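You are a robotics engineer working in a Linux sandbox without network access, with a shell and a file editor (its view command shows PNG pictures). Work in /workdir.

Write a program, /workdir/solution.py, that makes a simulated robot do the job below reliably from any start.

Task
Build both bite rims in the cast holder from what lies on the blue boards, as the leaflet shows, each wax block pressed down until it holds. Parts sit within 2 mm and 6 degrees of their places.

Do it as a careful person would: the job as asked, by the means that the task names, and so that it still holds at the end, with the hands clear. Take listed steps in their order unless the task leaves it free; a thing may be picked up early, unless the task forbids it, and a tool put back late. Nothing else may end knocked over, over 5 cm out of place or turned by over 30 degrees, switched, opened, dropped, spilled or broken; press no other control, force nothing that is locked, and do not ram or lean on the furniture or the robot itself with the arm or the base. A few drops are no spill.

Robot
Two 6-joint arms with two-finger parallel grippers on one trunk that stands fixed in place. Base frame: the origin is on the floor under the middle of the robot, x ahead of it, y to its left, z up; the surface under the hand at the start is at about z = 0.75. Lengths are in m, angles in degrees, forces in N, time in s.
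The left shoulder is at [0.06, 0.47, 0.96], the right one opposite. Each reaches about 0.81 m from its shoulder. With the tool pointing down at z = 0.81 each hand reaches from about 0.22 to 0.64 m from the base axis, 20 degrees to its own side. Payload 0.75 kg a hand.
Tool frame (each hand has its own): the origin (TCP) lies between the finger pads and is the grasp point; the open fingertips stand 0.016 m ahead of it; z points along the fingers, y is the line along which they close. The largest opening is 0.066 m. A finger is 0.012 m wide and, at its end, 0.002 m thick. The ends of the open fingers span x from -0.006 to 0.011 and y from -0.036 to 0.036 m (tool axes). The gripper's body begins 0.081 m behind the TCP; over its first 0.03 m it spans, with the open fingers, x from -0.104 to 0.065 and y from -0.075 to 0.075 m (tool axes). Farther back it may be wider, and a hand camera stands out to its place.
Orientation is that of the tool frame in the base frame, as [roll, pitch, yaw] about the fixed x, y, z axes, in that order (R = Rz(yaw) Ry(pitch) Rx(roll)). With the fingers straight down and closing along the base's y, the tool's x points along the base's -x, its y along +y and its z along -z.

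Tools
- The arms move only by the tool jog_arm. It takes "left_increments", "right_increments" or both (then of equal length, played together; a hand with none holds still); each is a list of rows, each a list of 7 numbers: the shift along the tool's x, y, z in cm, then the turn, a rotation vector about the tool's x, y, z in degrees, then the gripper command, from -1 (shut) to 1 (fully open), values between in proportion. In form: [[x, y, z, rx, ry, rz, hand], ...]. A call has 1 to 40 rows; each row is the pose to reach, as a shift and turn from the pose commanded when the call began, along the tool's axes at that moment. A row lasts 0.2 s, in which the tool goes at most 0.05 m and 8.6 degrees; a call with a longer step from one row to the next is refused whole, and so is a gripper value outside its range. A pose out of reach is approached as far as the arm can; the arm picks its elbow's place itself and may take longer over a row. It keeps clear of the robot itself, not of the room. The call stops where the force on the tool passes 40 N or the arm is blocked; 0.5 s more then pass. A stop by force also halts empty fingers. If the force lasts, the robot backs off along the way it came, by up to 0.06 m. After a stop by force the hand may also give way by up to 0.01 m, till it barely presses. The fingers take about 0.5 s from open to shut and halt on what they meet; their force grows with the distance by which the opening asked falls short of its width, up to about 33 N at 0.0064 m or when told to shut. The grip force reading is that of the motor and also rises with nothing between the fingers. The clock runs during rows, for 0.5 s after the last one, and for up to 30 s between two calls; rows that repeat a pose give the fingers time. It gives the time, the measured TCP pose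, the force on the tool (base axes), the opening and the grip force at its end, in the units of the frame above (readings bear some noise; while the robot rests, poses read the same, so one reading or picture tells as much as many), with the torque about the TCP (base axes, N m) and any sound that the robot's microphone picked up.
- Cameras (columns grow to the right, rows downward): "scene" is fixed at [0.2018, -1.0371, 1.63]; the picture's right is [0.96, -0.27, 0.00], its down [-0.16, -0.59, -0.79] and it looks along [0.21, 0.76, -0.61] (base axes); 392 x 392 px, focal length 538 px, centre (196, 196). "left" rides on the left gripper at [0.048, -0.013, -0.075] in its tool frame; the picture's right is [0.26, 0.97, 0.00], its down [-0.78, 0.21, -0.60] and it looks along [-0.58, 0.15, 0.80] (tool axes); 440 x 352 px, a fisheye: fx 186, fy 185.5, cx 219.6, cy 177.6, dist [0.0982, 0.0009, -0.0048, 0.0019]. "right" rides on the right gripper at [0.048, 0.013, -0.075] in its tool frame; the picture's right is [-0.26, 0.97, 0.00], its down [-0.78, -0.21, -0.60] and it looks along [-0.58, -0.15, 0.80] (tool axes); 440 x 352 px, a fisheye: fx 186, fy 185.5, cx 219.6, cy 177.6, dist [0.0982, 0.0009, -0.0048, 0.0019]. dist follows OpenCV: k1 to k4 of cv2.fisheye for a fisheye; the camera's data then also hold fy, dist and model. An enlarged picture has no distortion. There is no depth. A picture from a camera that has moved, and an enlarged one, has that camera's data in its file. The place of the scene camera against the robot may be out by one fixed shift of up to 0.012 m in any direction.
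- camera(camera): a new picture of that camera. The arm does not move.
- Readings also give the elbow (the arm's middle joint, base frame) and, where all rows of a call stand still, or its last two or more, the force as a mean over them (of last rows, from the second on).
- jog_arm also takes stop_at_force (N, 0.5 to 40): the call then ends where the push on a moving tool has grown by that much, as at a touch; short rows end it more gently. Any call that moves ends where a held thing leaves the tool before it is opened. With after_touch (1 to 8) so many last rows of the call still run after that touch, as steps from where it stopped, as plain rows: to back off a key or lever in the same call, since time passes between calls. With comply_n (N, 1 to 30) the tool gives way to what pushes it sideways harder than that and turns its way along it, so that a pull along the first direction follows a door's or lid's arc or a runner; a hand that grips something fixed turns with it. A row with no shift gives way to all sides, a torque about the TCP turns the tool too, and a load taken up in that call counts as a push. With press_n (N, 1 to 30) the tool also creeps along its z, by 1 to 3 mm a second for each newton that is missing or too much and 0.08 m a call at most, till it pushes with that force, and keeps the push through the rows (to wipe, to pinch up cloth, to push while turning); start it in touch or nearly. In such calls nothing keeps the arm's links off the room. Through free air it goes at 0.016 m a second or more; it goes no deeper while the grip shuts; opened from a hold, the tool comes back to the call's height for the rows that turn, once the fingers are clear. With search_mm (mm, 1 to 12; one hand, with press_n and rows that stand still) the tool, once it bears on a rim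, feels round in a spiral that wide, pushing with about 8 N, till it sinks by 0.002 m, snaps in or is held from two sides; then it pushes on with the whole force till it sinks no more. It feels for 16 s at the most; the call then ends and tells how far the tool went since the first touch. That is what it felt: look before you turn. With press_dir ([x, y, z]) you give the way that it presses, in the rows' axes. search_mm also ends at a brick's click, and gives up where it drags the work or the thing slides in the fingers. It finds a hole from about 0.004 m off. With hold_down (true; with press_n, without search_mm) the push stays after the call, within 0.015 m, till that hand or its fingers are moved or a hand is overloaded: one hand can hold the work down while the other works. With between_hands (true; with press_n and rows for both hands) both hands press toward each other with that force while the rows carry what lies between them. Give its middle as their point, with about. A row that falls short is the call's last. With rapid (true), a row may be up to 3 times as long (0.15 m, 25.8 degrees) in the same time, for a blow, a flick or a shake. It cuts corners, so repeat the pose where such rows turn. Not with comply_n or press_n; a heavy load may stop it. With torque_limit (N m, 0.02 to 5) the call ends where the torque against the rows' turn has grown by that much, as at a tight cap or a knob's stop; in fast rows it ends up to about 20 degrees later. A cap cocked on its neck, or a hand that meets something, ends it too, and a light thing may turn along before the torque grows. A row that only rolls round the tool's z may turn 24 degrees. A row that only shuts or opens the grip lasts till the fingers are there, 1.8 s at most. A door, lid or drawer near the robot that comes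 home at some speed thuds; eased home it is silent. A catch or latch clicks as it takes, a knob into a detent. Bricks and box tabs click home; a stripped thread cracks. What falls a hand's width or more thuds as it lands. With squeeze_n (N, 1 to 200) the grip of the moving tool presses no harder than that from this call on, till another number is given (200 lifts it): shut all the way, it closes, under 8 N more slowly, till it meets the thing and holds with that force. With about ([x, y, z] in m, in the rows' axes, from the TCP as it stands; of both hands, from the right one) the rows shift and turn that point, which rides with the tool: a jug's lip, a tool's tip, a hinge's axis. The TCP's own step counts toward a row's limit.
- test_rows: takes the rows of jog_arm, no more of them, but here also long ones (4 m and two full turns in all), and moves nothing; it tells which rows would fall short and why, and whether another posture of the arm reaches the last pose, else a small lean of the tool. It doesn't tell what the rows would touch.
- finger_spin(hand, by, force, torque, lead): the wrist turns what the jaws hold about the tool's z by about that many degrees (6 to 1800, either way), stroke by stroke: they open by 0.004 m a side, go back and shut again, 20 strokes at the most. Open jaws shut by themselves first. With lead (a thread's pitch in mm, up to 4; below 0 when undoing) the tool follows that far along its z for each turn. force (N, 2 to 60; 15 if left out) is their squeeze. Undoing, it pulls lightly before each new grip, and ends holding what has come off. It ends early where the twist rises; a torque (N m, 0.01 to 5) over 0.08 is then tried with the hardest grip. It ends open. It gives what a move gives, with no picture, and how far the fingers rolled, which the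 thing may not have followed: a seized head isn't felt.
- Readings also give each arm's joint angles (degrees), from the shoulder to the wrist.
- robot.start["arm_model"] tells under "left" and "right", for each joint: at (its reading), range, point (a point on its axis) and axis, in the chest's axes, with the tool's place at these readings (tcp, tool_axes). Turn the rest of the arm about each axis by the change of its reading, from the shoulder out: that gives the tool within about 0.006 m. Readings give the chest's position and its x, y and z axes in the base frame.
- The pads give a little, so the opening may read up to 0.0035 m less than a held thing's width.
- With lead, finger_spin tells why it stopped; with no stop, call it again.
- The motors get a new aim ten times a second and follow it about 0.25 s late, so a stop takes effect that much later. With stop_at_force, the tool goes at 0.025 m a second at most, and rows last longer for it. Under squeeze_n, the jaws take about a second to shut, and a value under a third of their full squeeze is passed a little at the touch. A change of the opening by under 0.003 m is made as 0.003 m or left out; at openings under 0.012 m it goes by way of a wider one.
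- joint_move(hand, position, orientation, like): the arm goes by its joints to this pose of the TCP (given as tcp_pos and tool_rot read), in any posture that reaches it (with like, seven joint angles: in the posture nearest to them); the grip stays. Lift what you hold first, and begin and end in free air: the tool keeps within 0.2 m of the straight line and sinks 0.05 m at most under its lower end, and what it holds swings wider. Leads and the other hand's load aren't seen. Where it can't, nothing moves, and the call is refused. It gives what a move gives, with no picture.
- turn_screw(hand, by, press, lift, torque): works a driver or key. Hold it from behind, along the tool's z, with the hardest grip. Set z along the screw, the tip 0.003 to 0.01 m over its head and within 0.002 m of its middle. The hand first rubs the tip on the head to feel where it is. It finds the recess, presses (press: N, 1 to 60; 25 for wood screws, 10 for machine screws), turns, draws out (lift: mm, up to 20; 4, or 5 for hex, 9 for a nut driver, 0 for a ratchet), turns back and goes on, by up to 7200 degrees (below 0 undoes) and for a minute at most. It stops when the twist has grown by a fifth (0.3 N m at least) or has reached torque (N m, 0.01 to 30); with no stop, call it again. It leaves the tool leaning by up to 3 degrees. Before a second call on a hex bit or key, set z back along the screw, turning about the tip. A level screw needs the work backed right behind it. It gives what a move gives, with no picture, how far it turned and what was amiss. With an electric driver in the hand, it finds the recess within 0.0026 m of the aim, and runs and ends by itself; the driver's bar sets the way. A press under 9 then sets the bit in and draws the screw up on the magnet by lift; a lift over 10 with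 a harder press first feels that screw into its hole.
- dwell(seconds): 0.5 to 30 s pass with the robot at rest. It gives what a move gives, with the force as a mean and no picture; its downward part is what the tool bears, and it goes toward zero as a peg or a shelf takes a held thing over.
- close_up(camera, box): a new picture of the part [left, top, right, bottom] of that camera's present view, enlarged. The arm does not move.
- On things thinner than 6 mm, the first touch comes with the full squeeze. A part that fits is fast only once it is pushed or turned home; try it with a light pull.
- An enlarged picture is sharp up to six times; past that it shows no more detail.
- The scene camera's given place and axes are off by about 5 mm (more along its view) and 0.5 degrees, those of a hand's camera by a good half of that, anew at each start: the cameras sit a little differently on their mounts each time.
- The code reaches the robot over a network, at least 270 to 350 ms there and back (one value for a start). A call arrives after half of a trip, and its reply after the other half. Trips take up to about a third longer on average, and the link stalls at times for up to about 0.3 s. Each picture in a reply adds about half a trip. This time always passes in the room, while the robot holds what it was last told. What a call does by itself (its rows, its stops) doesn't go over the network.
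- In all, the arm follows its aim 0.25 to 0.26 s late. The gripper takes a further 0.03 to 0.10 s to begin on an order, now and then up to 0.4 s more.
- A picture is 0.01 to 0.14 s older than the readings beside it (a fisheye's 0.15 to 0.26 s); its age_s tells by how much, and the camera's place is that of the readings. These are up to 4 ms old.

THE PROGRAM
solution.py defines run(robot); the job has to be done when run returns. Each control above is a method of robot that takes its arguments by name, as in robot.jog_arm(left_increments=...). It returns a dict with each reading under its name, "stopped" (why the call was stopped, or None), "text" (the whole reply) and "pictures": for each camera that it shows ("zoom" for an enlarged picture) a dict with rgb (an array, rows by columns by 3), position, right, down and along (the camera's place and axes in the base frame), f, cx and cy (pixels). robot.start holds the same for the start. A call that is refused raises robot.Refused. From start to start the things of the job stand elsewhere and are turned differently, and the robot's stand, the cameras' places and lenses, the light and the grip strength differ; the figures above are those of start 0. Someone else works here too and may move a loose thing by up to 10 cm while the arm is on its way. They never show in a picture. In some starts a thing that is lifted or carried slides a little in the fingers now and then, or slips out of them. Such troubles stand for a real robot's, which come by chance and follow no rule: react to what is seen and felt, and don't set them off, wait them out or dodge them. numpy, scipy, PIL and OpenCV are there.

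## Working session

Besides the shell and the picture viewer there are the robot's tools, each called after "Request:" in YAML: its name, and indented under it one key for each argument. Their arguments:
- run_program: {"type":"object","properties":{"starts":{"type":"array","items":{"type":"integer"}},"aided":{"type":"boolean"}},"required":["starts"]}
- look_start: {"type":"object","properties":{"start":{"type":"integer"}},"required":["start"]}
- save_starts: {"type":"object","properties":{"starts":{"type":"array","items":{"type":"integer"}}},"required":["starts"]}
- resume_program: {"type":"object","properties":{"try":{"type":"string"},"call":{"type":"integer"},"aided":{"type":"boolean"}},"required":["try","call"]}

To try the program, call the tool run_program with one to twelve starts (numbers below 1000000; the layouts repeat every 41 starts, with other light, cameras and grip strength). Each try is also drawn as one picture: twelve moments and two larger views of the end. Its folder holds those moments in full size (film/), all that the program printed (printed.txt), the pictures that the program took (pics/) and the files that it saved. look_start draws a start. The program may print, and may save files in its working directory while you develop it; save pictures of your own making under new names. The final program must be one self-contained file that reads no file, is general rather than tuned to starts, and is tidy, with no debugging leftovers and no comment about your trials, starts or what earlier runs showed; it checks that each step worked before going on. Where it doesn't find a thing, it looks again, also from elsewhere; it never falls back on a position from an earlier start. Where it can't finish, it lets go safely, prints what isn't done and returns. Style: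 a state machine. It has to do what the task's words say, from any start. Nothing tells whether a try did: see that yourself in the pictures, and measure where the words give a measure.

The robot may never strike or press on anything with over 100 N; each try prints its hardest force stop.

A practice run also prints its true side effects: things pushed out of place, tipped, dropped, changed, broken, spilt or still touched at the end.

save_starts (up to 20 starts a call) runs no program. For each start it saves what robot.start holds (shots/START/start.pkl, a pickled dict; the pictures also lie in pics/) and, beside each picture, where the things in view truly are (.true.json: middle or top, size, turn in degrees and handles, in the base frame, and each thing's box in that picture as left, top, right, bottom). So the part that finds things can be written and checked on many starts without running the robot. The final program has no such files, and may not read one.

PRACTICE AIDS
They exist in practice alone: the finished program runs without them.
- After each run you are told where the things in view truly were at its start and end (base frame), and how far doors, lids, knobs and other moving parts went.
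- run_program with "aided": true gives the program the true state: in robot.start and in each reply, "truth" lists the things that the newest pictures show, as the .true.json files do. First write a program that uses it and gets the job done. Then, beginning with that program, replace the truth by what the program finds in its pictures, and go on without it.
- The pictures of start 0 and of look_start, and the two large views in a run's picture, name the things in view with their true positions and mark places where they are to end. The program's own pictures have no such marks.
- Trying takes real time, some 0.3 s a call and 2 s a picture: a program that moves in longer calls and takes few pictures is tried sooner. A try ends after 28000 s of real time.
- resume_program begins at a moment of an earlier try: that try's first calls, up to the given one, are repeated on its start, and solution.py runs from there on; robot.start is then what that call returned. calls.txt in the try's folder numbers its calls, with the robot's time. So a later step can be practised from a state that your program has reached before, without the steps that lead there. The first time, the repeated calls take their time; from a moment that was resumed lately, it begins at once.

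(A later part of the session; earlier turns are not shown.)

```bash
cd /workdir; ls; ls dev src; cp -r src dev/src_v7; cat dev/build.sh; wc -l src/*; sh dev/build.sh; python dev/lint.py | grep -v "unused local"
```

```text
__pycache__
dev
pics
runs
shots
solution.py
src
start0
view
dev:
adj.py
adjview.py
aims.py
bars.py
body.npz
body.py
body2.npz
body2.py
body3.py
body4.py
build.sh
built.py
cal.pkl
calls.py
camerr.py
camerr2.py
cmds.py
col.pkl
colour0.py
data.py
ed.py
exp2.py
exp3.py
exp4.py
exp5.py
exp6.py
exp7.py
exp8.py
exp9.py
fake.py
far_adj.py
farpick.py
final.py
find.pkl
fine.pkl
fitfingers.py
fitholder.py
fitj.py
fitmodel.py
floors.py
fm.pkl
four.py
grips.py
heldyaw.py
holderviews.pkl
hook.py
hues.py
hv.pkl
hyp.py
hyp2.py
hyp3.py
kin0.py
lab.pkl
label.py
lib0.py
lint.py
look.py
models_p.py
mont.py
moved.py
params.json
plantest.py
plot.py
probe.py
pulls.py
qhist.py
reach.py
rel.py
shapefit.py
shapeopt.py
shapeopt2.py
slips.py
src_v2
src_v3
src_v4
src_v5
src_v6
stop_adj.py
t.py
t2.py
tile.py
tilts.py
tr.py
truth.py
vis.py
why.py

src:
0_head.py
a_geometry.py
b_mesh.py
c_parts.py
d_picture.py
e_fit.py
f_arm.py
g_find.py
h_calibrate.py
i_parts.py
j_plan.py
k_job.py
#!/bin/sh
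cd /workdir; cat src/*.py $@ > solution.py; python -m py_compile solution.py
   11 src/0_head.py
   99 src/a_geometry.py
  114 src/b_mesh.py
  106 src/c_parts.py
   68 src/d_picture.py
  145 src/e_fit.py
  293 src/f_arm.py
  112 src/g_find.py
   52 src/h_calibrate.py
  406 src/i_parts.py
  177 src/j_plan.py
  392 src/k_job.py
 1975 total
unused globals {'run'}
unused methods/attrs set()
long lines [1111] lines 1975
```

```bash
cd /workdir; cat src/0_head.py src/a_geometry.py src/b_mesh.py src/c_parts.py src/d_picture.py
```

```text
import collections
import contextlib
import functools
import itertools
import math
from dataclasses import dataclass, field

import cv2
import numpy as np
from scipy.optimize import least_squares

# ------------------------------------------------------------------ geometry

MM = 1e-3
UP = np.array([0.0, 0.0, 1.0])


def rot(axis, degrees):
    """Rotation about x (0), y (1) or z (2)."""
    c, s = math.cos(math.radians(degrees)), math.sin(math.radians(degrees))
    return np.array(([[1, 0, 0], [0, c, -s], [0, s, c]],
                     [[c, 0, s], [0, 1, 0], [-s, 0, c]],
                     [[c, -s, 0], [s, c, 0], [0, 0, 1]])[axis], float)


def pose(position=(0, 0, 0), rotation=None):
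    T = np.eye(4)
    T[:3, 3] = position
    if rotation is not None:
        T[:3, :3] = rotation
    return T


def inv(T):
    return pose(-T[:3, :3].T @ T[:3, 3], T[:3, :3].T)


def apply(T, points):
    return np.asarray(points) @ T[:3, :3].T + T[:3, 3]


def apply_all(poses, points):
    return np.swapaxes(poses[..., :3, :3] @ np.transpose(points) + poses[..., :3, 3:], -1, -2)


def twist(T):
    """Shift and rotation vector (radians) of a pose."""
    return np.r_[T[:3, 3], cv2.Rodrigues(np.ascontiguousarray(T[:3, :3]))[0].ravel()]


def untwist(v):
    return pose(v[:3], cv2.Rodrigues(np.array(v[3:6], float))[0])


def shifted(T, shift):
    return pose(T[:3, 3] + shift, T[:3, :3])


def unit(v):
    return v / np.maximum(np.linalg.norm(v, axis=-1, keepdims=True), 1e-12)


def turned(T, rotation, pivot):
    """A pose turned about a point of the room."""
    return pose(pivot, rotation) @ pose(-pivot) @ T


def squaring(T, direction):
    """The least rotation that brings one of a pose's axes along a direction."""
    along = direction @ T[:3, :3]
    n = abs(along).argmax()
    axis = unit(np.cross(T[:3, n] * np.sign(along[n]), direction))
    return cv2.Rodrigues(axis * math.acos(min(abs(along[n]), 1)))[0]


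def yaw_of(T):
    return math.degrees(math.atan2(T[1, 0] - T[0, 1], T[0, 0] + T[1, 1]))


def tilt_of(T):
    return math.degrees(math.acos(np.clip(T[2, 2], -1, 1)))


def toppled(T):
    return tilt_of(T) > 50


def angle_of(T):
    return math.degrees(math.acos(np.clip((np.trace(T[:3, :3]) - 1) / 2, -1, 1)))


def spread(shift_mm, turn_degrees):
    """Standard deviations of a pose, as a twist."""
    return np.r_[np.ones(3) * shift_mm * MM, np.radians(np.ones(3) * turn_degrees)]


def within(shift_mm, turn_degrees):
    """The covariance of a pose with these standard deviations."""
    return np.diag(spread(shift_mm, turn_degrees) ** 2)


def adjoint(T):
    R, (x, y, z) = T[:3, :3], T[:3, 3]
    return np.block([[R, np.array([[0, -z, y], [z, 0, -x], [-y, x, 0]]) @ R], [np.zeros((3, 3)), R]])


def gap_between(A, B, point):
    """How far a point moves (mm) and how its frame turns (degrees) from pose A to pose B, in the room's axes."""
    return np.r_[(apply(B, point) - apply(A, point)) / MM, np.degrees(twist(B @ inv(A))[3:])]

# ------------------------------------------------------------------ meshes

class Shape:
    """Triangles that can hide things, and points on the edges that a camera can see."""

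    SPACING = 2 * MM
    MARGINS = np.array([0, 2, 5])

    def __init__(self):
        self.triangles = np.zeros((0, 3, 3))
        self.ends = np.zeros((0, 2, 3))
        self.sides = np.zeros((0, 2, 3))
        self.sharp = np.zeros(0, bool)
        self.paint = np.zeros(0, "U8")

    def loft(self, sections, paint, crease=35, ring=False, smooth=False):
        """Adds the solid through these sections (mm). A smooth one has creases only at its ends."""
        sections = np.asarray(sections, float) * MM
        n, k = sections.shape[:2]
        quads = [(i * k + j, i * k + (j + 1) % k, (i + 1) % n * k + (j + 1) % k, (i + 1) % n * k + j)
                 for i in range(n if ring else n - 1) for j in range(k)]
        for j in range(0 if ring else (k - 1) // 2):
            cap = (j, k - 1 - j, k - 2 - j, j + 1)
            quads += [cap, tuple((n - 1) * k + c for c in cap[::-1])]
        faces = np.array([t for a, b, c, d in quads for t in ((a, b, c), (a, c, d)) if len(set(t)) == 3])
        points = sections.reshape(-1, 3)
        if np.linalg.det(points[faces]).sum() < 0:
            faces = faces[:, ::-1]
        corners = points[faces]
        normals = unit(np.cross(corners[:, 1] - corners[:, 0], corners[:, 2] - corners[:, 0]))
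        self.triangles = np.r_[self.triangles, corners]
        if paint:
            owner = {(f[i], f[(i + 1) % 3]): m for m, f in enumerate(faces) for i in range(3)}
            drawn = sorted({tuple(sorted((q[i - 1], q[i]))) for q in quads for i in range(4) if q[i - 1] != q[i]})
            edges = np.array([(a, b, owner[a, b], owner[b, a]) for a, b in drawn])
            sides = normals[edges[:, 2:]]
            sharp = (sides[:, 0] * sides[:, 1]).sum(1) < math.cos(math.radians(crease))
            if smooth:
                sharp &= edges[:, 0] // k == edges[:, 1] // k
            self.add_edges(points[edges[:, :2]], sides, sharp, paint)
        return self

    def disc(self, x, y, z, radius, paint):
        """Adds a painted dot (mm); its rim counts as an outline seen from above."""
        a = np.linspace(0, 2 * np.pi, 25)
        rim = np.c_[x + radius * np.cos(a), y + radius * np.sin(a), z + 0 * a] * MM
        self.add_edges(np.stack([rim[:-1], rim[1:]], 1), np.tile([UP, -UP], (24, 1, 1)), np.zeros(24, bool), paint)
        return self

    @staticmethod
    def joined(pieces):
        """One shape made of others, each given with its pose."""
        whole = Shape()
        for shape, T in pieces:
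            whole.triangles = np.r_[whole.triangles, apply(T, shape.triangles)]
            whole.add_edges(apply(T, shape.ends), shape.sides @ T[:3, :3].T, shape.sharp, shape.paint)
        return whole.done()

    def add_edges(self, ends, sides, sharp, paint):
        self.ends, self.sides = np.r_[self.ends, ends], np.r_[self.sides, sides]
        self.sharp, self.paint = np.r_[self.sharp, sharp], np.r_[self.paint, np.broadcast_to(paint, len(sharp))]

    def done(self, straight=False):
        """Completes the shape. A straight one looks the same from both ends, and easily rolls on its side."""
        self.straight = straight
        run = self.ends[:, 1] - self.ends[:, 0]
        length = np.linalg.norm(run, axis=1)
        count = np.ceil(length / self.SPACING).astype(int)
        self.edge = np.repeat(np.arange(len(count)), count)
        self.share = np.concatenate([(np.arange(c) + 0.5) / c for c in count])
        self.points = self.ends[self.edge, 0] + run[self.edge] * self.share[:, None]
        self.steps = (run / count[:, None])[self.edge]
        self.corners = np.unique(self.triangles.reshape(-1, 3).round(6), axis=0)
        self.low, self.high = self.corners.min(0), self.corners.max(0)
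        self.middle = (self.low + self.high) / 2
        return self

    def rolled(self, T, degrees):
        return T @ pose(self.middle, rot(1, degrees)) @ pose(-self.middle)

    def stood(self, R, spot):
        """The pose with this rotation in which the shape touches the ground with its middle over a spot."""
        return pose(spot - ((self.corners - self.middle) @ R[2]).min() * UP, R) @ pose(-self.middle)

    def laid(self, T, height):
        """The nearest pose in which the shape lies flat at this height."""
        return self.stood(squaring(T, UP) @ T[:3, :3], np.r_[apply(T, self.middle)[:2], height])

    def raised(self, T, height, eye):
        """The pose slid toward an eye as far as is needed for the shape to clear this height."""
        sight = eye - apply(T, self.middle)
        return shifted(T, sight / sight[2] * max(height - apply(T, self.corners)[:, 2].min(), 0))

    def relief(self):
        """The shape's height over a millimetre grid: as it is, and widened by each of the margins."""
        origin = self.low[:2] - 8 * MM
        columns, rows = np.round((self.high - self.low)[:2] / MM).astype(int) + 17
        cells = origin + np.dstack(np.meshgrid(np.arange(columns), np.arange(rows))) * MM
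        heights = np.full((rows, columns), -1, np.float32)
        for a, b, c in self.triangles:
            if np.cross(b - a, c - a)[2] > 1e-9:
                u, v = np.moveaxis((cells - a[:2]) @ np.linalg.inv([(b - a)[:2], (c - a)[:2]]), -1, 0)
                z = np.where((u >= 0) & (v >= 0) & (u + v <= 1), a[2] + u * (b - a)[2] + v * (c - a)[2], -1)
                heights = np.maximum(heights, z.astype(np.float32))
        discs = [cv2.getStructuringElement(cv2.MORPH_ELLIPSE, (2 * margin + 1,) * 2) for margin in self.MARGINS]
        return origin, np.dstack([cv2.dilate(heights, disc) for disc in discs])

    def touches(self, points):
        """For each set of points in the shape's frame, and each margin: whether any point comes that near."""
        origin, heights = self.relief
        cell = np.clip(np.round((points[..., :2] - origin) / MM).astype(int), 0, np.array(heights.shape[1::-1]) - 1)
        return (points[..., 2:] < heights[cell[..., 1], cell[..., 0]] + 0.5 * MM * self.MARGINS).any(-2)


# ------------------------------------------------------------------ the things of the job
# Sizes are in mm. In each thing's own frame z is up from its underside and the arch's front lies toward -y.

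LEG, ARCH_DEPTH, ARCH_ORIGIN, LEG_END = 19.4, 20.6, 0.5, 26
POCKET, POCKET_FLOOR, PLATE_LIFT, PLATE_HEIGHT = 45, 12, 15.4, 9.6
WHOLE_ARCH = np.linspace(0, 180, 19)


def mirrored(half):
    half = np.array(half, float)
    return np.r_[half, half[::-1] * [-1, 1]]


POCKET_WALL = mirrored([(26.7, 33), (33, 26.7), (33, 0.6), (28.6, -15.8), (18.3, -27.2), (6.9, -31.8)])


def level(outline, z):
    return np.c_[outline, np.full(len(outline), z)]


def inset(outline, by):
    run = unit(np.roll(outline, -1, 0) - outline)
    out = np.c_[run[:, 1], -run[:, 0]] * np.sign(cv2.contourArea(outline.astype(np.float32), True))
    before = np.roll(out, 1, 0)
    return outline - by * (out + before) / (1 + (out * before).sum(1, keepdims=True))


def on_arch(angle):
    """A point of the arch's centre line and the outward direction there."""
    c, s = math.cos(math.radians(angle)), math.sin(math.radians(angle))
    return np.array([LEG * c, ARCH_ORIGIN - ARCH_DEPTH * s]), unit(np.array([ARCH_DEPTH * c, -LEG * s]))


def swept(profile, angles, legs=True):
    """Sections of a profile (outward, up) along the arch, and along the legs that join it."""
    stations = [on_arch(angle) for angle in angles]
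    if legs and angles[0] == 0:
        stations.insert(0, (np.array([LEG, LEG_END]), stations[0][1]))
    if legs and angles[-1] == 180:
        stations.append((np.array([-LEG, LEG_END]), stations[-1][1]))
    return np.array([[(*(centre + out * r), z) for r, z in profile] for centre, out in stations])


def holder_shape():
    turn = np.radians(np.linspace(0, 90, 5))
    corner = np.c_[79.6 + 7.7 * np.cos(turn), 34.7 + 7.7 * np.sin(turn)]
    plate = mirrored(np.r_[corner[::-1], corner * [1, -1]])
    shape = Shape().loft([level(plate, 0), level(plate, POCKET_FLOOR - 0.2)], "metal", crease=40)
    for x, paint in ((-POCKET, "mint"), (POCKET, "yellow")):
        rim = POCKET_WALL + [x, 0]
        shape.loft([level(rim, 11.8), level(rim, 16), level(inset(rim, 2.6), 16), level(inset(rim, 2.9), 11.8)],
                   "black", crease=180, ring=True)
        shape.disc(x, 3.1, 11.8, 11, paint).disc(x - 16, -36.9, 11.8, 3.8, paint)
    return shape.done()


def cast_shape(paint, teeth):
    base = mirrored([(25, 29), (29, 25), (29, 0.8), (25, -14), (16, -24), (6.1, -28)])
    shape = Shape().loft([level(inset(base, 0.6), 0), level(base, 0.6), level(base, 13)], paint, crease=50)
    shape.loft(swept(mirrored([(8.7, 10), (3.7, 21.5), (2.5, 22.6)]), WHOLE_ARCH), paint, smooth=True)
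    if teeth:
        shape.loft(swept(mirrored([(3.5, 20), (4, 28), (1.5, 32)]), np.linspace(43, 137, 7)), None)
    return shape.done()


def baseplate_shape(paint, palate):
    outside = mirrored([(8.6, 0), (6.6, PLATE_HEIGHT - 1), (5.7, PLATE_HEIGHT)])
    channel = np.r_[outside, mirrored([(6.8, 0), (4.9, PLATE_HEIGHT - 2)])[::-1]]
    shape = Shape()
    if palate:
        edge = swept([(-7.6, 0)], WHOLE_ARCH[::3])[:, 0, :2]
        shape.loft(swept(channel, WHOLE_ARCH), paint, smooth=True).loft([level(edge, 0.6), level(edge, 1.5)], paint)
    else:
        shape.loft(swept(channel, np.linspace(0, 44, 5)), paint, smooth=True)
        shape.loft(swept(channel, np.linspace(136, 180, 5)), paint, smooth=True)
        shape.loft(swept([(-7, 0), (-4.8, 5.9), (-8.2, 5.9), (-9.6, 0)], np.linspace(44, 136, 9)), paint, smooth=True)
    return shape.done()


def curved_shape():
    profile = mirrored([(4.15, 0), (5.03, 1.5), (5.03, 11.1), (4.28, 12)])
    return Shape().loft(swept(profile, WHOLE_ARCH, legs=False), "red", crease=45).done()


def bar_shape(paint, length):
    outline = mirrored([(5.05, length / 2), (5.05, -length / 2)])
    face = inset(outline, 0.8)
    sections = [level(face, 0), level(outline, 0.8), level(outline, 11.2), level(face, 12)]
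    return Shape().loft(sections, paint, crease=40).done(straight=True)


@functools.lru_cache(maxsize=None)
def fingers_shape(opening):
    """Both fingers in the tool's frame, this many mm apart."""
    shape, turn = Shape(), np.radians(np.arange(0, 360, 30))
    for side in (1, -1):
        tip = [(-1.5, 0.2, 16.3), (8.2, 0.2, 16.3), (8.2, 1.5, 16.3), (-1.5, 1.5, 16.3)]
        root = [(-27.7, 7.3, -58), (23.7, 7.3, -58), (23.7, 32.1, -58), (-27.7, 22, -58)]
        knuckle = [np.c_[22.3 + 5.6 * np.sin(turn), y + 0 * turn, -49.5 + 5.6 * np.cos(turn)] for y in (7.3, 25.1)]
        for sections, paint in (([tip, root], "black"), (knuckle, None)):
            shape.loft((np.array(sections) + [0, opening / 2, 0]) * [1, side, 1], paint, crease=180)
    return shape.done()


HOLDER = holder_shape()
# ------------------------------------------------------------------ pictures

# Each paint's hue (degrees), its least and greatest saturation, and how far it may stray from those.
PAINTS = {"red": (1, 0.48, 0.8, 0.09), "pink": (350, 0.24, 0.48, 0.08), "magenta": (323, 0.24, 0.65, 0.1),
          "brown": (22, 0.4, 0.75, 0.07), "yellow": (44, 0.24, 0.58, 0.07), "mint": (162, 0.23, 0.36, 0.08),
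          "blue": (213, 0.38, 0.6, 0.1), "bench": (150, 0.04, 0.08, 0.07), "metal": (220, 0, 0.04, 0.1),
          "black": (0, 0, 0, 0.45)}


def ramp(value, start, end):
    return np.clip((value - start) / (end - start), 0, 1)


def likeness(colours, paint):
    """How well colours suit a paint, from 0 to 1. Overexposure bleaches a paint and shifts its hue."""
    hue, least, greatest, stray = PAINTS[paint]
    hsv = cv2.cvtColor(np.float32(colours / 255).reshape(-1, 1, 3), cv2.COLOR_RGB2HSV).reshape(colours.shape)
    chroma, value = hsv[..., 1] * np.exp(1j * np.radians(hsv[..., 0] - hue)), hsv[..., 2]
    glare = ramp(value, 0.88, 1)
    off = abs(chroma - np.clip(chroma.real, least * (1 - 0.75 * glare), greatest))
    lit = {"black": ramp(value, 0.42, 0.25), "metal": ramp(value, 0.2, 0.4),
           "bench": ramp(value, 0.1, 0.18) * (1 - glare)}.get(paint, ramp(value, 0.08, 0.2))
    return lit / (1 + (off / stray) ** 4)


def painted(colours, shape):
    """How well colours suit any of a shape's paints."""
    return np.max([likeness(colours, paint) for paint in set(shape.paint)], axis=0)


def white_balance(shot):
    """Gains that make the fingers in a hand's picture as black as they are."""
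    colours = shot["rgb"][130:300].reshape(-1, 3) + 1.0
    dark = colours[abs(colours.mean(1) - 45) < 25]
    return np.array([1.03, 1, 0.99]) / np.median(dark / dark[:, 1:2], axis=0)


class Picture:
    """A camera picture, plain or fisheye, with its colours balanced by `gain`, taken from the pose `T`."""

    def __init__(self, shot, gain=1.0, T=None):
        rgb = shot["rgb"].astype(np.float32)
        rgb *= 1 + (gain - 1) * ramp(rgb.max(2, keepdims=True), 255, 220)
        self.rgb = cv2.GaussianBlur(rgb, (0, 0), 0.7)
        self.f, self.centre = shot["f"], np.array([shot["cx"], shot["cy"]]) - 0.5
        self.focal = np.array([shot["f"], shot.get("fy", shot["f"])])
        self.dist = shot.get("dist") if shot.get("model") == "fisheye" else None
        self.T = T

    def project(self, points):
        """Pixels of points given in the camera's frame."""
        side, depth = points[..., :2], points[..., 2:]
        if self.dist is None:
            return self.centre + self.focal * side / np.maximum(depth, 1e-4)
        angle = np.arctan2(np.linalg.norm(side, axis=-1, keepdims=True), depth)
        return self.centre + self.focal * unit(side) * angle * np.polyval([*self.dist[::-1], 1], angle ** 2)

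    def shows(self, points, border=3):
        pixels = self.project(points)
        inside = ((pixels > border) & (pixels < np.array(self.rgb.shape[1::-1]) - 1 - border)).all(-1)
        return inside & (unit(points)[..., 2] > 0.47)

    def sample(self, grid):
        """Colours at a grid of points."""
        return cv2.remap(self.rgb, self.project(grid).astype(np.float32), None, cv2.INTER_LINEAR,
                         borderMode=cv2.BORDER_REPLICATE)
```

```bash
cd /workdir; cat src/e_fit.py src/f_arm.py
```

```text
# ------------------------------------------------------------------ fitting shapes to edges

@dataclass(eq=False)
class Body:
    """A shape and its pose in the camera's frame. A fixed one only hides others.

    A fit tells the length of edge in view, the share of it that was found, and a merit that also counts how closely."""
    shape: Shape
    T: np.ndarray
    fixed: bool = False
    seen: float = 0.0
    score: float = 0.0
    merit: float = 0.0


@dataclass
class Link:
    """Expects `body` at `offset` in the frame of `anchor` (None: the camera), with the covariance `doubt`."""
    anchor: Body
    body: Body
    offset: np.ndarray
    doubt: np.ndarray


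def hidden(points, triangles, margin=0.5 * MM):
    """Which points (camera frame) lie behind one of the triangles."""
    a, b, c = triangles.astype(np.float32).transpose(1, 0, 2)
    normal = np.cross(b - a, c - a)
    reach = (normal * a).sum(1)
    front = reach < 0
    a, b, c, normal, reach = a[front], b[front], c[front], normal[front], reach[front]
    near = (points - margin * unit(points)).astype(np.float32)
    behind = near @ normal.T < reach
    for p, q in ((a, b), (b, c), (c, a)):
        behind &= near @ np.cross(p, q).T <= 0
    return behind.any(1)


class Outline:
    """The visible edge points of a body, each with the line across the edge along which to search."""

    def __init__(self, body, triangles, pictures):
        shape, T = body.shape, body.T
        facing = np.einsum("nij,nj->ni", shape.sides, inv(T)[:3, 3] - shape.ends[:, 0]) > 0
        contour = facing[:, 0] != facing[:, 1]
        index = np.flatnonzero((contour | (shape.sharp & facing.all(1)))[shape.edge])
        points = apply(T, shape.points[index])
        across = np.cross(unit(points), shape.steps[index] @ T[:3, :3].T)
        length = np.linalg.norm(across, axis=1)
        across = unit(across) * np.where(facing[shape.edge[index], 0], 1, -1)[:, None]
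        source = np.full(len(index), -1)
        for n, picture in sorted(enumerate(pictures), key=lambda item: item[1].f):
            source[picture.shows(points)] = n
        keep = (source >= 0) & (length > 0.2 * MM)
        keep[keep] = ~hidden(points[keep] + 0.15 * MM * across[keep], triangles)
        self.body, self.index, self.source = body, index[keep], source[keep]
        self.points, self.across, self.length = points[keep], across[keep], length[keep]
        edge = shape.edge[self.index]
        self.contour, self.paint = contour[edge], shape.paint[edge]
        self.foot = self.contour & ((shape.sides[edge] @ (pictures[0].T @ T)[2, :3]).min(1) < -0.6)

    def scan(self, pictures, reach):
        """Rates every place on the search lines as the edge: a step in colour, with the body's paint inside.

        The paint counts less at a body's foot, where a glossy flank mirrors the ground."""
        self.pixel = np.linalg.norm(self.points, axis=1) / np.array([p.f for p in pictures])[self.source]
        step = np.maximum(0.7 * self.pixel, reach / 24)
        half = min(int(reach / step.min()), 24) + 5
        self.offsets = step[:, None] * np.arange(-half, half + 1)
        lines = self.points[:, None] + self.offsets[..., None] * self.across[:, None]
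        colours = np.zeros(lines.shape, np.float32)
        for n, picture in enumerate(pictures):
            if (self.source == n).any():
                colours[self.source == n] = picture.sample(lines[self.source == n])
        own = np.zeros(self.offsets.shape, np.float32)
        for paint in set(self.paint):
            own[self.paint == paint] = likeness(colours[self.paint == paint], paint)
        light = np.log(colours + 20)
        change = np.roll(light, -1, 1) - np.roll(light, 1, 1)
        grey = change.mean(2, keepdims=True)
        slope = np.sqrt(grey[..., 0] ** 2 + 3 * ((change - grey) ** 2).sum(2))
        before, after = np.roll(slope, 1, 1), np.roll(slope, -1, 1)
        peak = (slope >= before) & (slope > after)
        self.offsets += peak * step[:, None] * 0.5 * (after - before) / np.maximum(2 * slope - before - after, 1e-6)
        inside = np.maximum(np.roll(own, 2, 1), np.roll(own, 3, 1))
        outside = np.minimum(np.roll(own, -2, 1), np.roll(own, -3, 1))
        inside = np.maximum(inside, 0.4 * self.foot[:, None])
        fits = inside * np.where(self.contour[:, None], 1 - 0.75 * outside, 0.6 * outside)
        self.rating = peak * slope ** 2 / (slope ** 2 + 0.12 ** 2) * (0.02 + fits)
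        self.rating[:, :3] = self.rating[:, -3:] = 0

    def misses(self, width):
        """How far each point is from its likeliest edge now, how sure that edge is, and its variance."""
        now = apply(self.body.T, self.body.shape.points[self.index])
        gap = self.offsets - ((now - self.points) * self.across).sum(1, keepdims=True)
        odds = self.rating * np.exp(-0.5 * (gap / np.hypot(width, 0.6 * self.pixel[:, None])) ** 2)
        total = odds.sum(1) + 1e-9
        miss = (odds * gap).sum(1) / total
        variance = (odds * (gap - miss[:, None]) ** 2).sum(1) / total
        return miss, total / (total + 0.15), variance + (0.15 * MM) ** 2 + (0.4 * self.pixel) ** 2 + (width / 4) ** 2

    def equations(self, width):
        miss, sure, variance = self.misses(width)
        across = self.across @ self.body.T[:3, :3]
        slopes = np.c_[across, np.cross(self.body.shape.points[self.index], across)]
        return slopes, miss, sure / variance * self.length / (6 * MM)


def fit(pictures, bodies, links, widths=(2, 1, 0.5, 0.3)):
    """Moves the free bodies until their edges lie on those in the pictures, searching ever nearer (mm)."""
    free = [body for body in bodies if not body.fixed]
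    slot = {body: slice(6 * n, 6 * n + 6) for n, body in enumerate(free)}
    for width in np.array(widths) * MM:
        triangles = np.concatenate([apply(body.T, body.shape.triangles) for body in bodies])
        outlines = [Outline(body, triangles, pictures) for body in free]
        outlines = [outline for outline in outlines if len(outline.index) > 3]
        for outline in outlines:
            outline.scan(pictures, 2.5 * width)
        for _ in range(4):
            H, g = np.diag(np.tile(spread(100, 90) ** -2, len(free))), np.zeros(6 * len(free))
            for outline in outlines:
                slopes, miss, weight = outline.equations(width)
                H[slot[outline.body], slot[outline.body]] += slopes.T * weight @ slopes
                g[slot[outline.body]] += slopes.T @ (weight * miss)
            for link in links:
                between = link.body.T if link.anchor is None else inv(link.anchor.T) @ link.body.T
                slopes = np.zeros((6, len(g)))
                if link.body in slot:
                    slopes[:, slot[link.body]] = np.eye(6)
                if link.anchor in slot:
                    slopes[:, slot[link.anchor]] = -adjoint(inv(between))
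                weighted = np.linalg.solve(link.doubt, slopes).T
                H += weighted @ slopes
                g -= weighted @ twist(inv(link.offset) @ between)
            change = np.linalg.solve(H, g)
            for body in free:
                body.T = body.T @ untwist(change[slot[body]])
    for outline in outlines:
        body, weight = outline.body, outline.length * np.where(outline.contour & ~outline.foot, 1, 0.5)
        miss, sure, _ = outline.misses(0.3 * MM)
        body.seen, body.score = weight.sum(), np.average(sure, weights=weight)
        body.merit = body.score - 0.5 * math.sqrt(np.average(miss ** 2, weights=weight * sure)) / MM
    return outlines



# ------------------------------------------------------------------ arms

UPPER_ARM, FOREARM, HAND = np.array([0.05955, 0, 0.3]), 0.3, 0.19974
DOWN = rot(0, 180)
TIP = np.array([3.3, 0, 16.3]) * MM
WIDEST, FULL_SQUEEZE = 66 * MM, 200
BODY = np.array([(x, y, z) for z in (-0.081, -0.111)
                 for x, half in ((0.065, 0.03), (0.02, 0.075), (-0.03, 0.075), (-0.067, 0.04), (-0.104, 0.03))
                 for y in np.linspace(-half, half, 5 if z > -0.1 else 2)] + [(0, 0, -HAND)])
TABLE, BOARD = 0.75, 8 * MM
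CRUISE, CARRY = TABLE + 0.095, TABLE + 0.065
SURELY_FREE = 0.61


class Setback(Exception):
    """A step did not work out as planned."""


class Lost(Setback):
    """A part is not where it was expected."""


class Upset(Setback):
    """The holder, or something built on it, is no longer where it was."""


def fingertips(opening):
    return np.array([TIP + [0, side * opening / 2, 0] for side in (1, -1)])


def forward(q):
    """The tool's pose in the shoulder's frame."""
    R = rot(2, q[0]) @ rot(1, q[1])
    elbow = R @ UPPER_ARM
    R = R @ rot(1, q[2])
    wrist = elbow + FOREARM * R[:, 2]
    R = R @ rot(2, q[3]) @ rot(1, q[4]) @ rot(2, q[5])
    return pose(wrist + HAND * R[:, 2], R)


def inverse(T):
    """Joint angles for one or many tool poses in the shoulder's frame."""
    R = T[..., :3, :3]
    x, y, z = np.moveaxis(T[..., :3, 3] - HAND * R[..., 2], -1, 0)
    upper, crank = np.linalg.norm(UPPER_ARM), math.atan2(UPPER_ARM[0], UPPER_ARM[2])
    bend = np.arccos(np.clip((x * x + y * y + z * z - upper ** 2 - FOREARM ** 2) / (2 * upper * FOREARM), -1, 1))
    waist = np.arctan2(y, x)
    rise = np.arctan2(np.hypot(x, y), z) - np.arctan2(FOREARM * np.sin(bend), upper + FOREARM * np.cos(bend))
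    along = np.stack([np.cos(waist) * np.sin(rise + bend), np.sin(waist) * np.sin(rise + bend),
                      np.cos(rise + bend)], -1)
    side = np.stack([-np.sin(waist), np.cos(waist), 0 * waist], -1)
    M = np.stack([np.cross(side, along), side, along], -2) @ R
    return np.degrees(np.stack([waist, rise - crank, bend + crank, np.arctan2(M[..., 1, 2], M[..., 0, 2]),
                                np.arccos(np.clip(M[..., 2, 2], -1, 1)), np.arctan2(M[..., 2, 1], -M[..., 2, 0])], -1))


def strain(q):
    """How awkward one or many postures are; infinite beyond the limits."""
    low, high = np.array([-100, -70, 35, -125, 12, -168]), np.array([100, 65, 162, 125, 118, 168])
    easy_low, easy_high = np.array([-90, -55, 62, -100, 30, -138]), np.array([90, 55, 138, 100, 105, 138])
    cost = (((q - np.clip(q, easy_low, easy_high)) / 12) ** 2).sum(-1)
    return np.where(((q > low) & (q < high)).all(-1), cost, np.inf)


def steps_between(A, B, shift, turn):
    between = inv(A) @ B
    return max(math.ceil(np.linalg.norm(between[:3, 3]) / shift), math.ceil(angle_of(between) / turn), 1)


class Arm:
    """One arm with its hand and camera. Poses are true ones: the readings corrected by `errors`."""

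    ERROR_SPREAD = np.r_[0.5, 0.5, 0.5, 2.5, 1.2, 3, spread([6, 6, 4], 0.5), spread(3.5, 0.25)]
    FRICTION = np.array([0.12, 0.95, 0.32, 0.16, 0.18, 0.1])
    STIFFNESS = np.array([6.0, 4.6, 4.0, 1.2, 1.6, 0.5])
    SCATTER = np.array([0.55, 0.55, 0.55, 0.12, 0.12, 0.12])

    def __init__(self, robot, side):
        self.robot, self.side = robot, side
        self.sign = 1 if side == "left" else -1
        self.shoulder = pose(np.add(robot.start["arm_model"][side]["point"][1], robot.start["chest position"]))
        self.errors = np.zeros(18)
        self.friction = np.array([self.FRICTION, self.FRICTION])
        shot = robot.start["pictures"][side]
        self.gain, self.fisheye = white_balance(shot), Picture(shot)
        self.opening, self.aim, self.snapped = WIDEST, None, False
        self.read(robot.start)
        u, _, vt = np.linalg.svd(np.c_[shot["right"], shot["down"], shot["along"]])
        self.mount = inv(self.measured) @ pose(shot["position"], u @ vt)

    def read(self, reply):
        roll, pitch, yaw = reply[f"{self.side}_tool_rot"]
        self.measured = pose(reply[f"{self.side}_tcp_pos"], rot(2, yaw) @ rot(1, pitch) @ rot(0, roll))
        self.q = inverse(inv(self.shoulder) @ self.measured)
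        self.width, self.reply = reply[f"{self.side}_grip_width"], reply
        self.snapped |= any(line.startswith("heard") and "snap" in line for line in reply["text"].splitlines())

    # -- geometry

    def tool(self, q=None):
        return self.shoulder @ untwist(self.errors[6:12]) @ forward((self.q if q is None else q) + self.errors[:6])

    def lens(self):
        """The camera's pose in the tool's frame."""
        return self.mount @ untwist(self.errors[12:])

    def camera(self, q=None):
        return self.tool(q) @ self.lens()

    def joints(self, T):
        return inverse(inv(self.shoulder @ untwist(self.errors[6:12])) @ T) - self.errors[:6]

    def jacobian(self, point):
        """Shift of a point of the tool (mm) and its turn (degrees), for one degree of each joint."""
        T = self.tool()
        nudged = [self.tool(self.q + 0.01 * axis) for axis in np.eye(6)]
        return np.array([gap_between(T, U, point) for U in nudged]).T / 0.01

    def hull(self):
        return np.r_[BODY, fingertips(self.width)]

    def clearance(self, tools, opening):
        """How far the hand keeps from the robot's beam and from this arm's pedestal, at one or many tool poses."""
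        balls = np.array([(*point, 0.013) for point in BODY] + [
            (0, side * (opening / 2 + out), z, radius)
            for side in (1, -1) for out, z, radius in ((0.002, 0, 0.03), (0.012, -0.03, 0.037))])
        x, y, z = np.moveaxis(apply_all(tools, balls[:, :3]) - self.shoulder[:3, 3], -1, 0)
        blocks = (x - 0.105, z + 0.137), (np.hypot(x, y) - 0.091, z + 0.07)
        distances = [np.hypot(np.maximum(out, 0), np.maximum(up, 0)) for out, up in blocks]
        return (np.minimum(*distances) - balls[:, 3]).min(-1)

    def lead(self, point, force):
        """How far the commands must lie from the posture (degrees) for a point of the tool to push with a force."""
        return MM * np.degrees(force @ self.jacobian(point)[:3]) / self.STIFFNESS

    def fingers(self):
        return Body(fingers_shape(round(self.width / MM)), inv(self.lens()), fixed=True)

    # -- moving

    def sync(self):
        """Makes the commanded pose a known one: the present."""
        reading, T = self.reply, self.measured
        self.read(self.robot.joint_move(hand=self.side, position=reading[f"{self.side}_tcp_pos"],
                                        orientation=reading[f"{self.side}_tool_rot"],
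                                        like=reading[f"{self.side}_joint angles"]))
        self.aim = T

    @staticmethod
    def sag(q):
        """How far the commands must lie from a posture to bear the arm's weight there."""
        T, lowered = forward(np.r_[0, q[1:]]), forward(np.r_[0, q[1:]] + [0, 0, 0, 0, 90, 0])
        roll = math.sin(math.radians(q[1] + q[2])) * math.sin(math.radians(q[3])) * math.sin(math.radians(q[4]))
        return np.array([0, -2.2 * T[0, 3], -0.48, 0.55 * roll, 0.4 * lowered[2, 2], 0])

    def command(self):
        return inverse(inv(self.shoulder) @ self.aim)

    def play(self, commands, **options):
        """Sends joint commands as rows of tool poses."""
        poses, last = [], self.command()
        for command in commands:
            count = steps_between(forward(last), forward(command), 0.04, 7.5)
            poses += [self.shoulder @ forward(q) for q in np.linspace(last, command, count + 1)[1:]]
            last = command
        grip = float(np.interp(self.opening / MM, [0, 26, 66], [-1, -0.2, 1]))
        for first in range(0, len(poses), 40):
            batch = poses[first:first + 40]
            rows = [(twist(inv(self.aim) @ T) / spread(10, 1)).tolist() + [grip] for T in batch]
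            self.read(self.robot.jog_arm(**{f"{self.side}_increments": rows}, **options))
            trouble = self.reply["stopped"] or ("out of reach" in self.reply["text"] and "out of reach")
            self.aim = self.measured if trouble else batch[-1]
            if trouble:
                raise Setback(f"the {self.side} arm was stopped: {trouble}")

    def follow(self, path, learn=False, push=0):
        """Follows joint postures, commanding each joint as far ahead as its friction holds it back."""
        commands, last = [], self.q
        for q in path:
            way = np.sign(q - last) * (abs(q - self.q) > 0.05)
            commands.append(q + self.sag(q) + way * np.where(way > 0, *self.friction))
            last = q
        self.play(np.add(commands + [commands[-1]] * 2 + [last + self.sag(last)], push))
        if learn:
            short = np.clip(way * (last - self.q), -0.3, 0.3)
            self.friction += 0.2 * short * [way > 0, way < 0]
            self.friction = np.clip(self.friction, 0.2 * self.FRICTION, 2.5 * self.FRICTION)

    def line(self, A, B, step):
        """Postures along the straight way between two tool poses."""
        turn = twist(inv(A) @ B) * [0, 0, 0, 1, 1, 1]
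        return [self.joints(shifted(A @ untwist(share * turn), share * (B - A)[:3, 3]))
                for share in np.linspace(0, 1, steps_between(A, B, step, 5) + 1)[1:]]

    def slide(self, T):
        """Goes straight to a tool pose; downward the more slowly, the shorter the way and the stiffer the arm."""
        drop, softness = (self.tool() - T)[2, 3] / MM, self.jacobian(TIP)[2] @ self.lead(TIP, UP)
        step = min(1 + drop / 6, 12 * softness, 10) if drop > 0 else 10
        self.follow(self.line(self.tool(), T, step * MM))

    def drag(self, T):
        """Draws what the fingertips hold over the bench to a tool pose, bearing down and pulling as hard as needed."""
        path = self.line(self.tool(), T, 3 * MM)
        force = 6 * unit(apply(T, TIP) - apply(self.tool(), TIP)) - 2 * UP
        for first in range(0, len(path) + 4, 4):
            stretch = path[first:first + 4] or path[-1:]
            self.follow(stretch, push=self.lead(TIP, force))
            force[:2] = np.clip(force[:2] + 0.6 * gap_between(self.tool(), self.tool(stretch[-1]), TIP)[:2], -18, 18)
        self.follow([self.q])

    def travel(self, T, load=np.zeros((0, 3)), headroom=lambda points: CRUISE):
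        """Goes up, across and down to a tool pose, no farther out than it starts or ends."""
        hull, start = np.r_[self.hull(), load], self.tool()
        outmost = max(apply(start, hull)[:, 0].max(), apply(T, hull)[:, 0].max(), SURELY_FREE)

        def clear(U):
            points = apply(U, hull)
            lift = (headroom(points) - points[:, 2]).max()
            return shifted(U, [min(outmost - points[:, 0].max(), 0), 0, max(lift, 0)])

        first, last = self.joints(clear(start)), self.joints(clear(T))
        count = max(math.ceil((abs(last - first) / [3, 3, 4, 6, 6, 7]).max()), 1)
        across = [self.joints(clear(self.tool(q))) for q in np.linspace(first, last, count + 1)[1:]]
        self.follow(self.line(start, clear(start), 0.015) + across + self.line(clear(T), T, 0.015))

    def correction(self, T, point, weights):
        """The joint change toward a tool pose that leaves the least error, given that each moved joint adds some."""
        J, gap = self.jacobian(point), gap_between(self.tool(), T, point) * weights
        scatter = np.c_[np.linalg.solve(J, np.diag(self.SCATTER)), np.diag(0.04 + 0.1 * self.FRICTION)]
        options = []
        for moved in itertools.product((0, 1), repeat=6):
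            used = J * weights[:, None] * moved
            change = np.linalg.solve(used.T @ used + 0.002 * np.eye(6), used.T @ gap)
            options.append((((gap - used @ change) ** 2).sum() + 0.6 * ((used @ scatter) ** 2).sum(), change))
        return min(options[1:], key=lambda option: option[0])[1]

    def settle(self, T, point=TIP, tolerance=0.7, tries=10):
        """Corrects until a point of the tool is within so many mm of where the tool pose puts it, if it can."""
        weights = np.array([1, 1, 0.5, 0.3, 0.3, 0.45])
        for attempt in range(tries + 1):
            error = np.linalg.norm(gap_between(self.tool(), T, point) * weights)
            if error < tolerance * (1 + attempt / tries) or attempt == tries:
                return error
            self.follow([self.q + self.correction(T, point, weights)], learn=True)

    def press(self, point, forces):
        """Pushes a point of the tool straight down, with one force (N) after another until a snap, then eases off."""
        newton = self.lead(point, -UP)
        lead = np.where(newton > 0, *self.friction) * np.clip(50 * newton, -1, 1)
        touch, last = self.q + self.sag(self.q) + lead, 0
        for force in forces:
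            if not self.snapped:
                self.play([touch + push * newton for push in (*range(last + 4, force, 4), force, force, force)])
                last = force
        self.play([touch + last / 2 * newton] + [touch] * 2)

    def grip(self, opening, squeeze=FULL_SQUEEZE):
        self.opening = min(opening, WIDEST)
        self.play([self.command()] * (4 if squeeze == FULL_SQUEEZE else 7), squeeze_n=squeeze)

    def park(self):
        self.travel(pose([0.3, self.sign * 0.47, 1.0], rot(2, 180) @ DOWN))

    # -- looking

    def picture(self):
        return Picture(self.robot.camera(camera=self.side)["pictures"][self.side], self.gain, self.camera())

    def close_up(self, points):
        """An enlarged picture of these points of the room."""
        pixels = self.fisheye.project(apply(inv(self.camera()), points))
        size = np.array(self.fisheye.rgb.shape[1::-1])
        half = np.clip(np.ptp(pixels, axis=0).max() / 2 + 14, 40, 120)
        middle = np.clip((pixels.min(0) + pixels.max(0)) / 2, half + size * 0.04, size * 0.96 - half)
        box = [int(edge) for edge in (*(middle - half), *(middle + half))]
        return Picture(self.robot.close_up(camera=self.side, box=box)["pictures"]["zoom"], self.gain, self.camera())

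    def view(self, target, outmost, distance, spin=0, sway=0):
        """A tool pose, no farther out than `outmost`, from which the camera sees the target past the fingers.

        It stands back from the given distance as far as the arm needs to."""
        x, y, _ = target - self.shoulder[:3, 3]
        gaze, options = unit(np.array([-0.2, 0.05 * self.sign, 1])), []
        for back, lean in itertools.product(range(0, 101, 20), range(-20, 56, 5)):
            R = rot(2, math.degrees(math.atan2(y, x)) + 180) @ rot(1, lean) @ rot(0, sway) @ DOWN @ rot(2, spin)
            T = pose(target - R @ ((distance + back * MM) * gaze + self.lens()[:3, 3]), R)
            points = apply(T, self.hull())
            if points[:, 2].min() > TABLE + 0.08 and points[:, 0].max() < outmost and self.clearance(T, WIDEST) > 0.015:
                options.append((strain(self.joints(T)) + (lean / 20) ** 2 + back / 3, T))
        cost, T = min(options, key=lambda option: option[0], default=(np.inf, None))
        return T if np.isfinite(cost) else None
```

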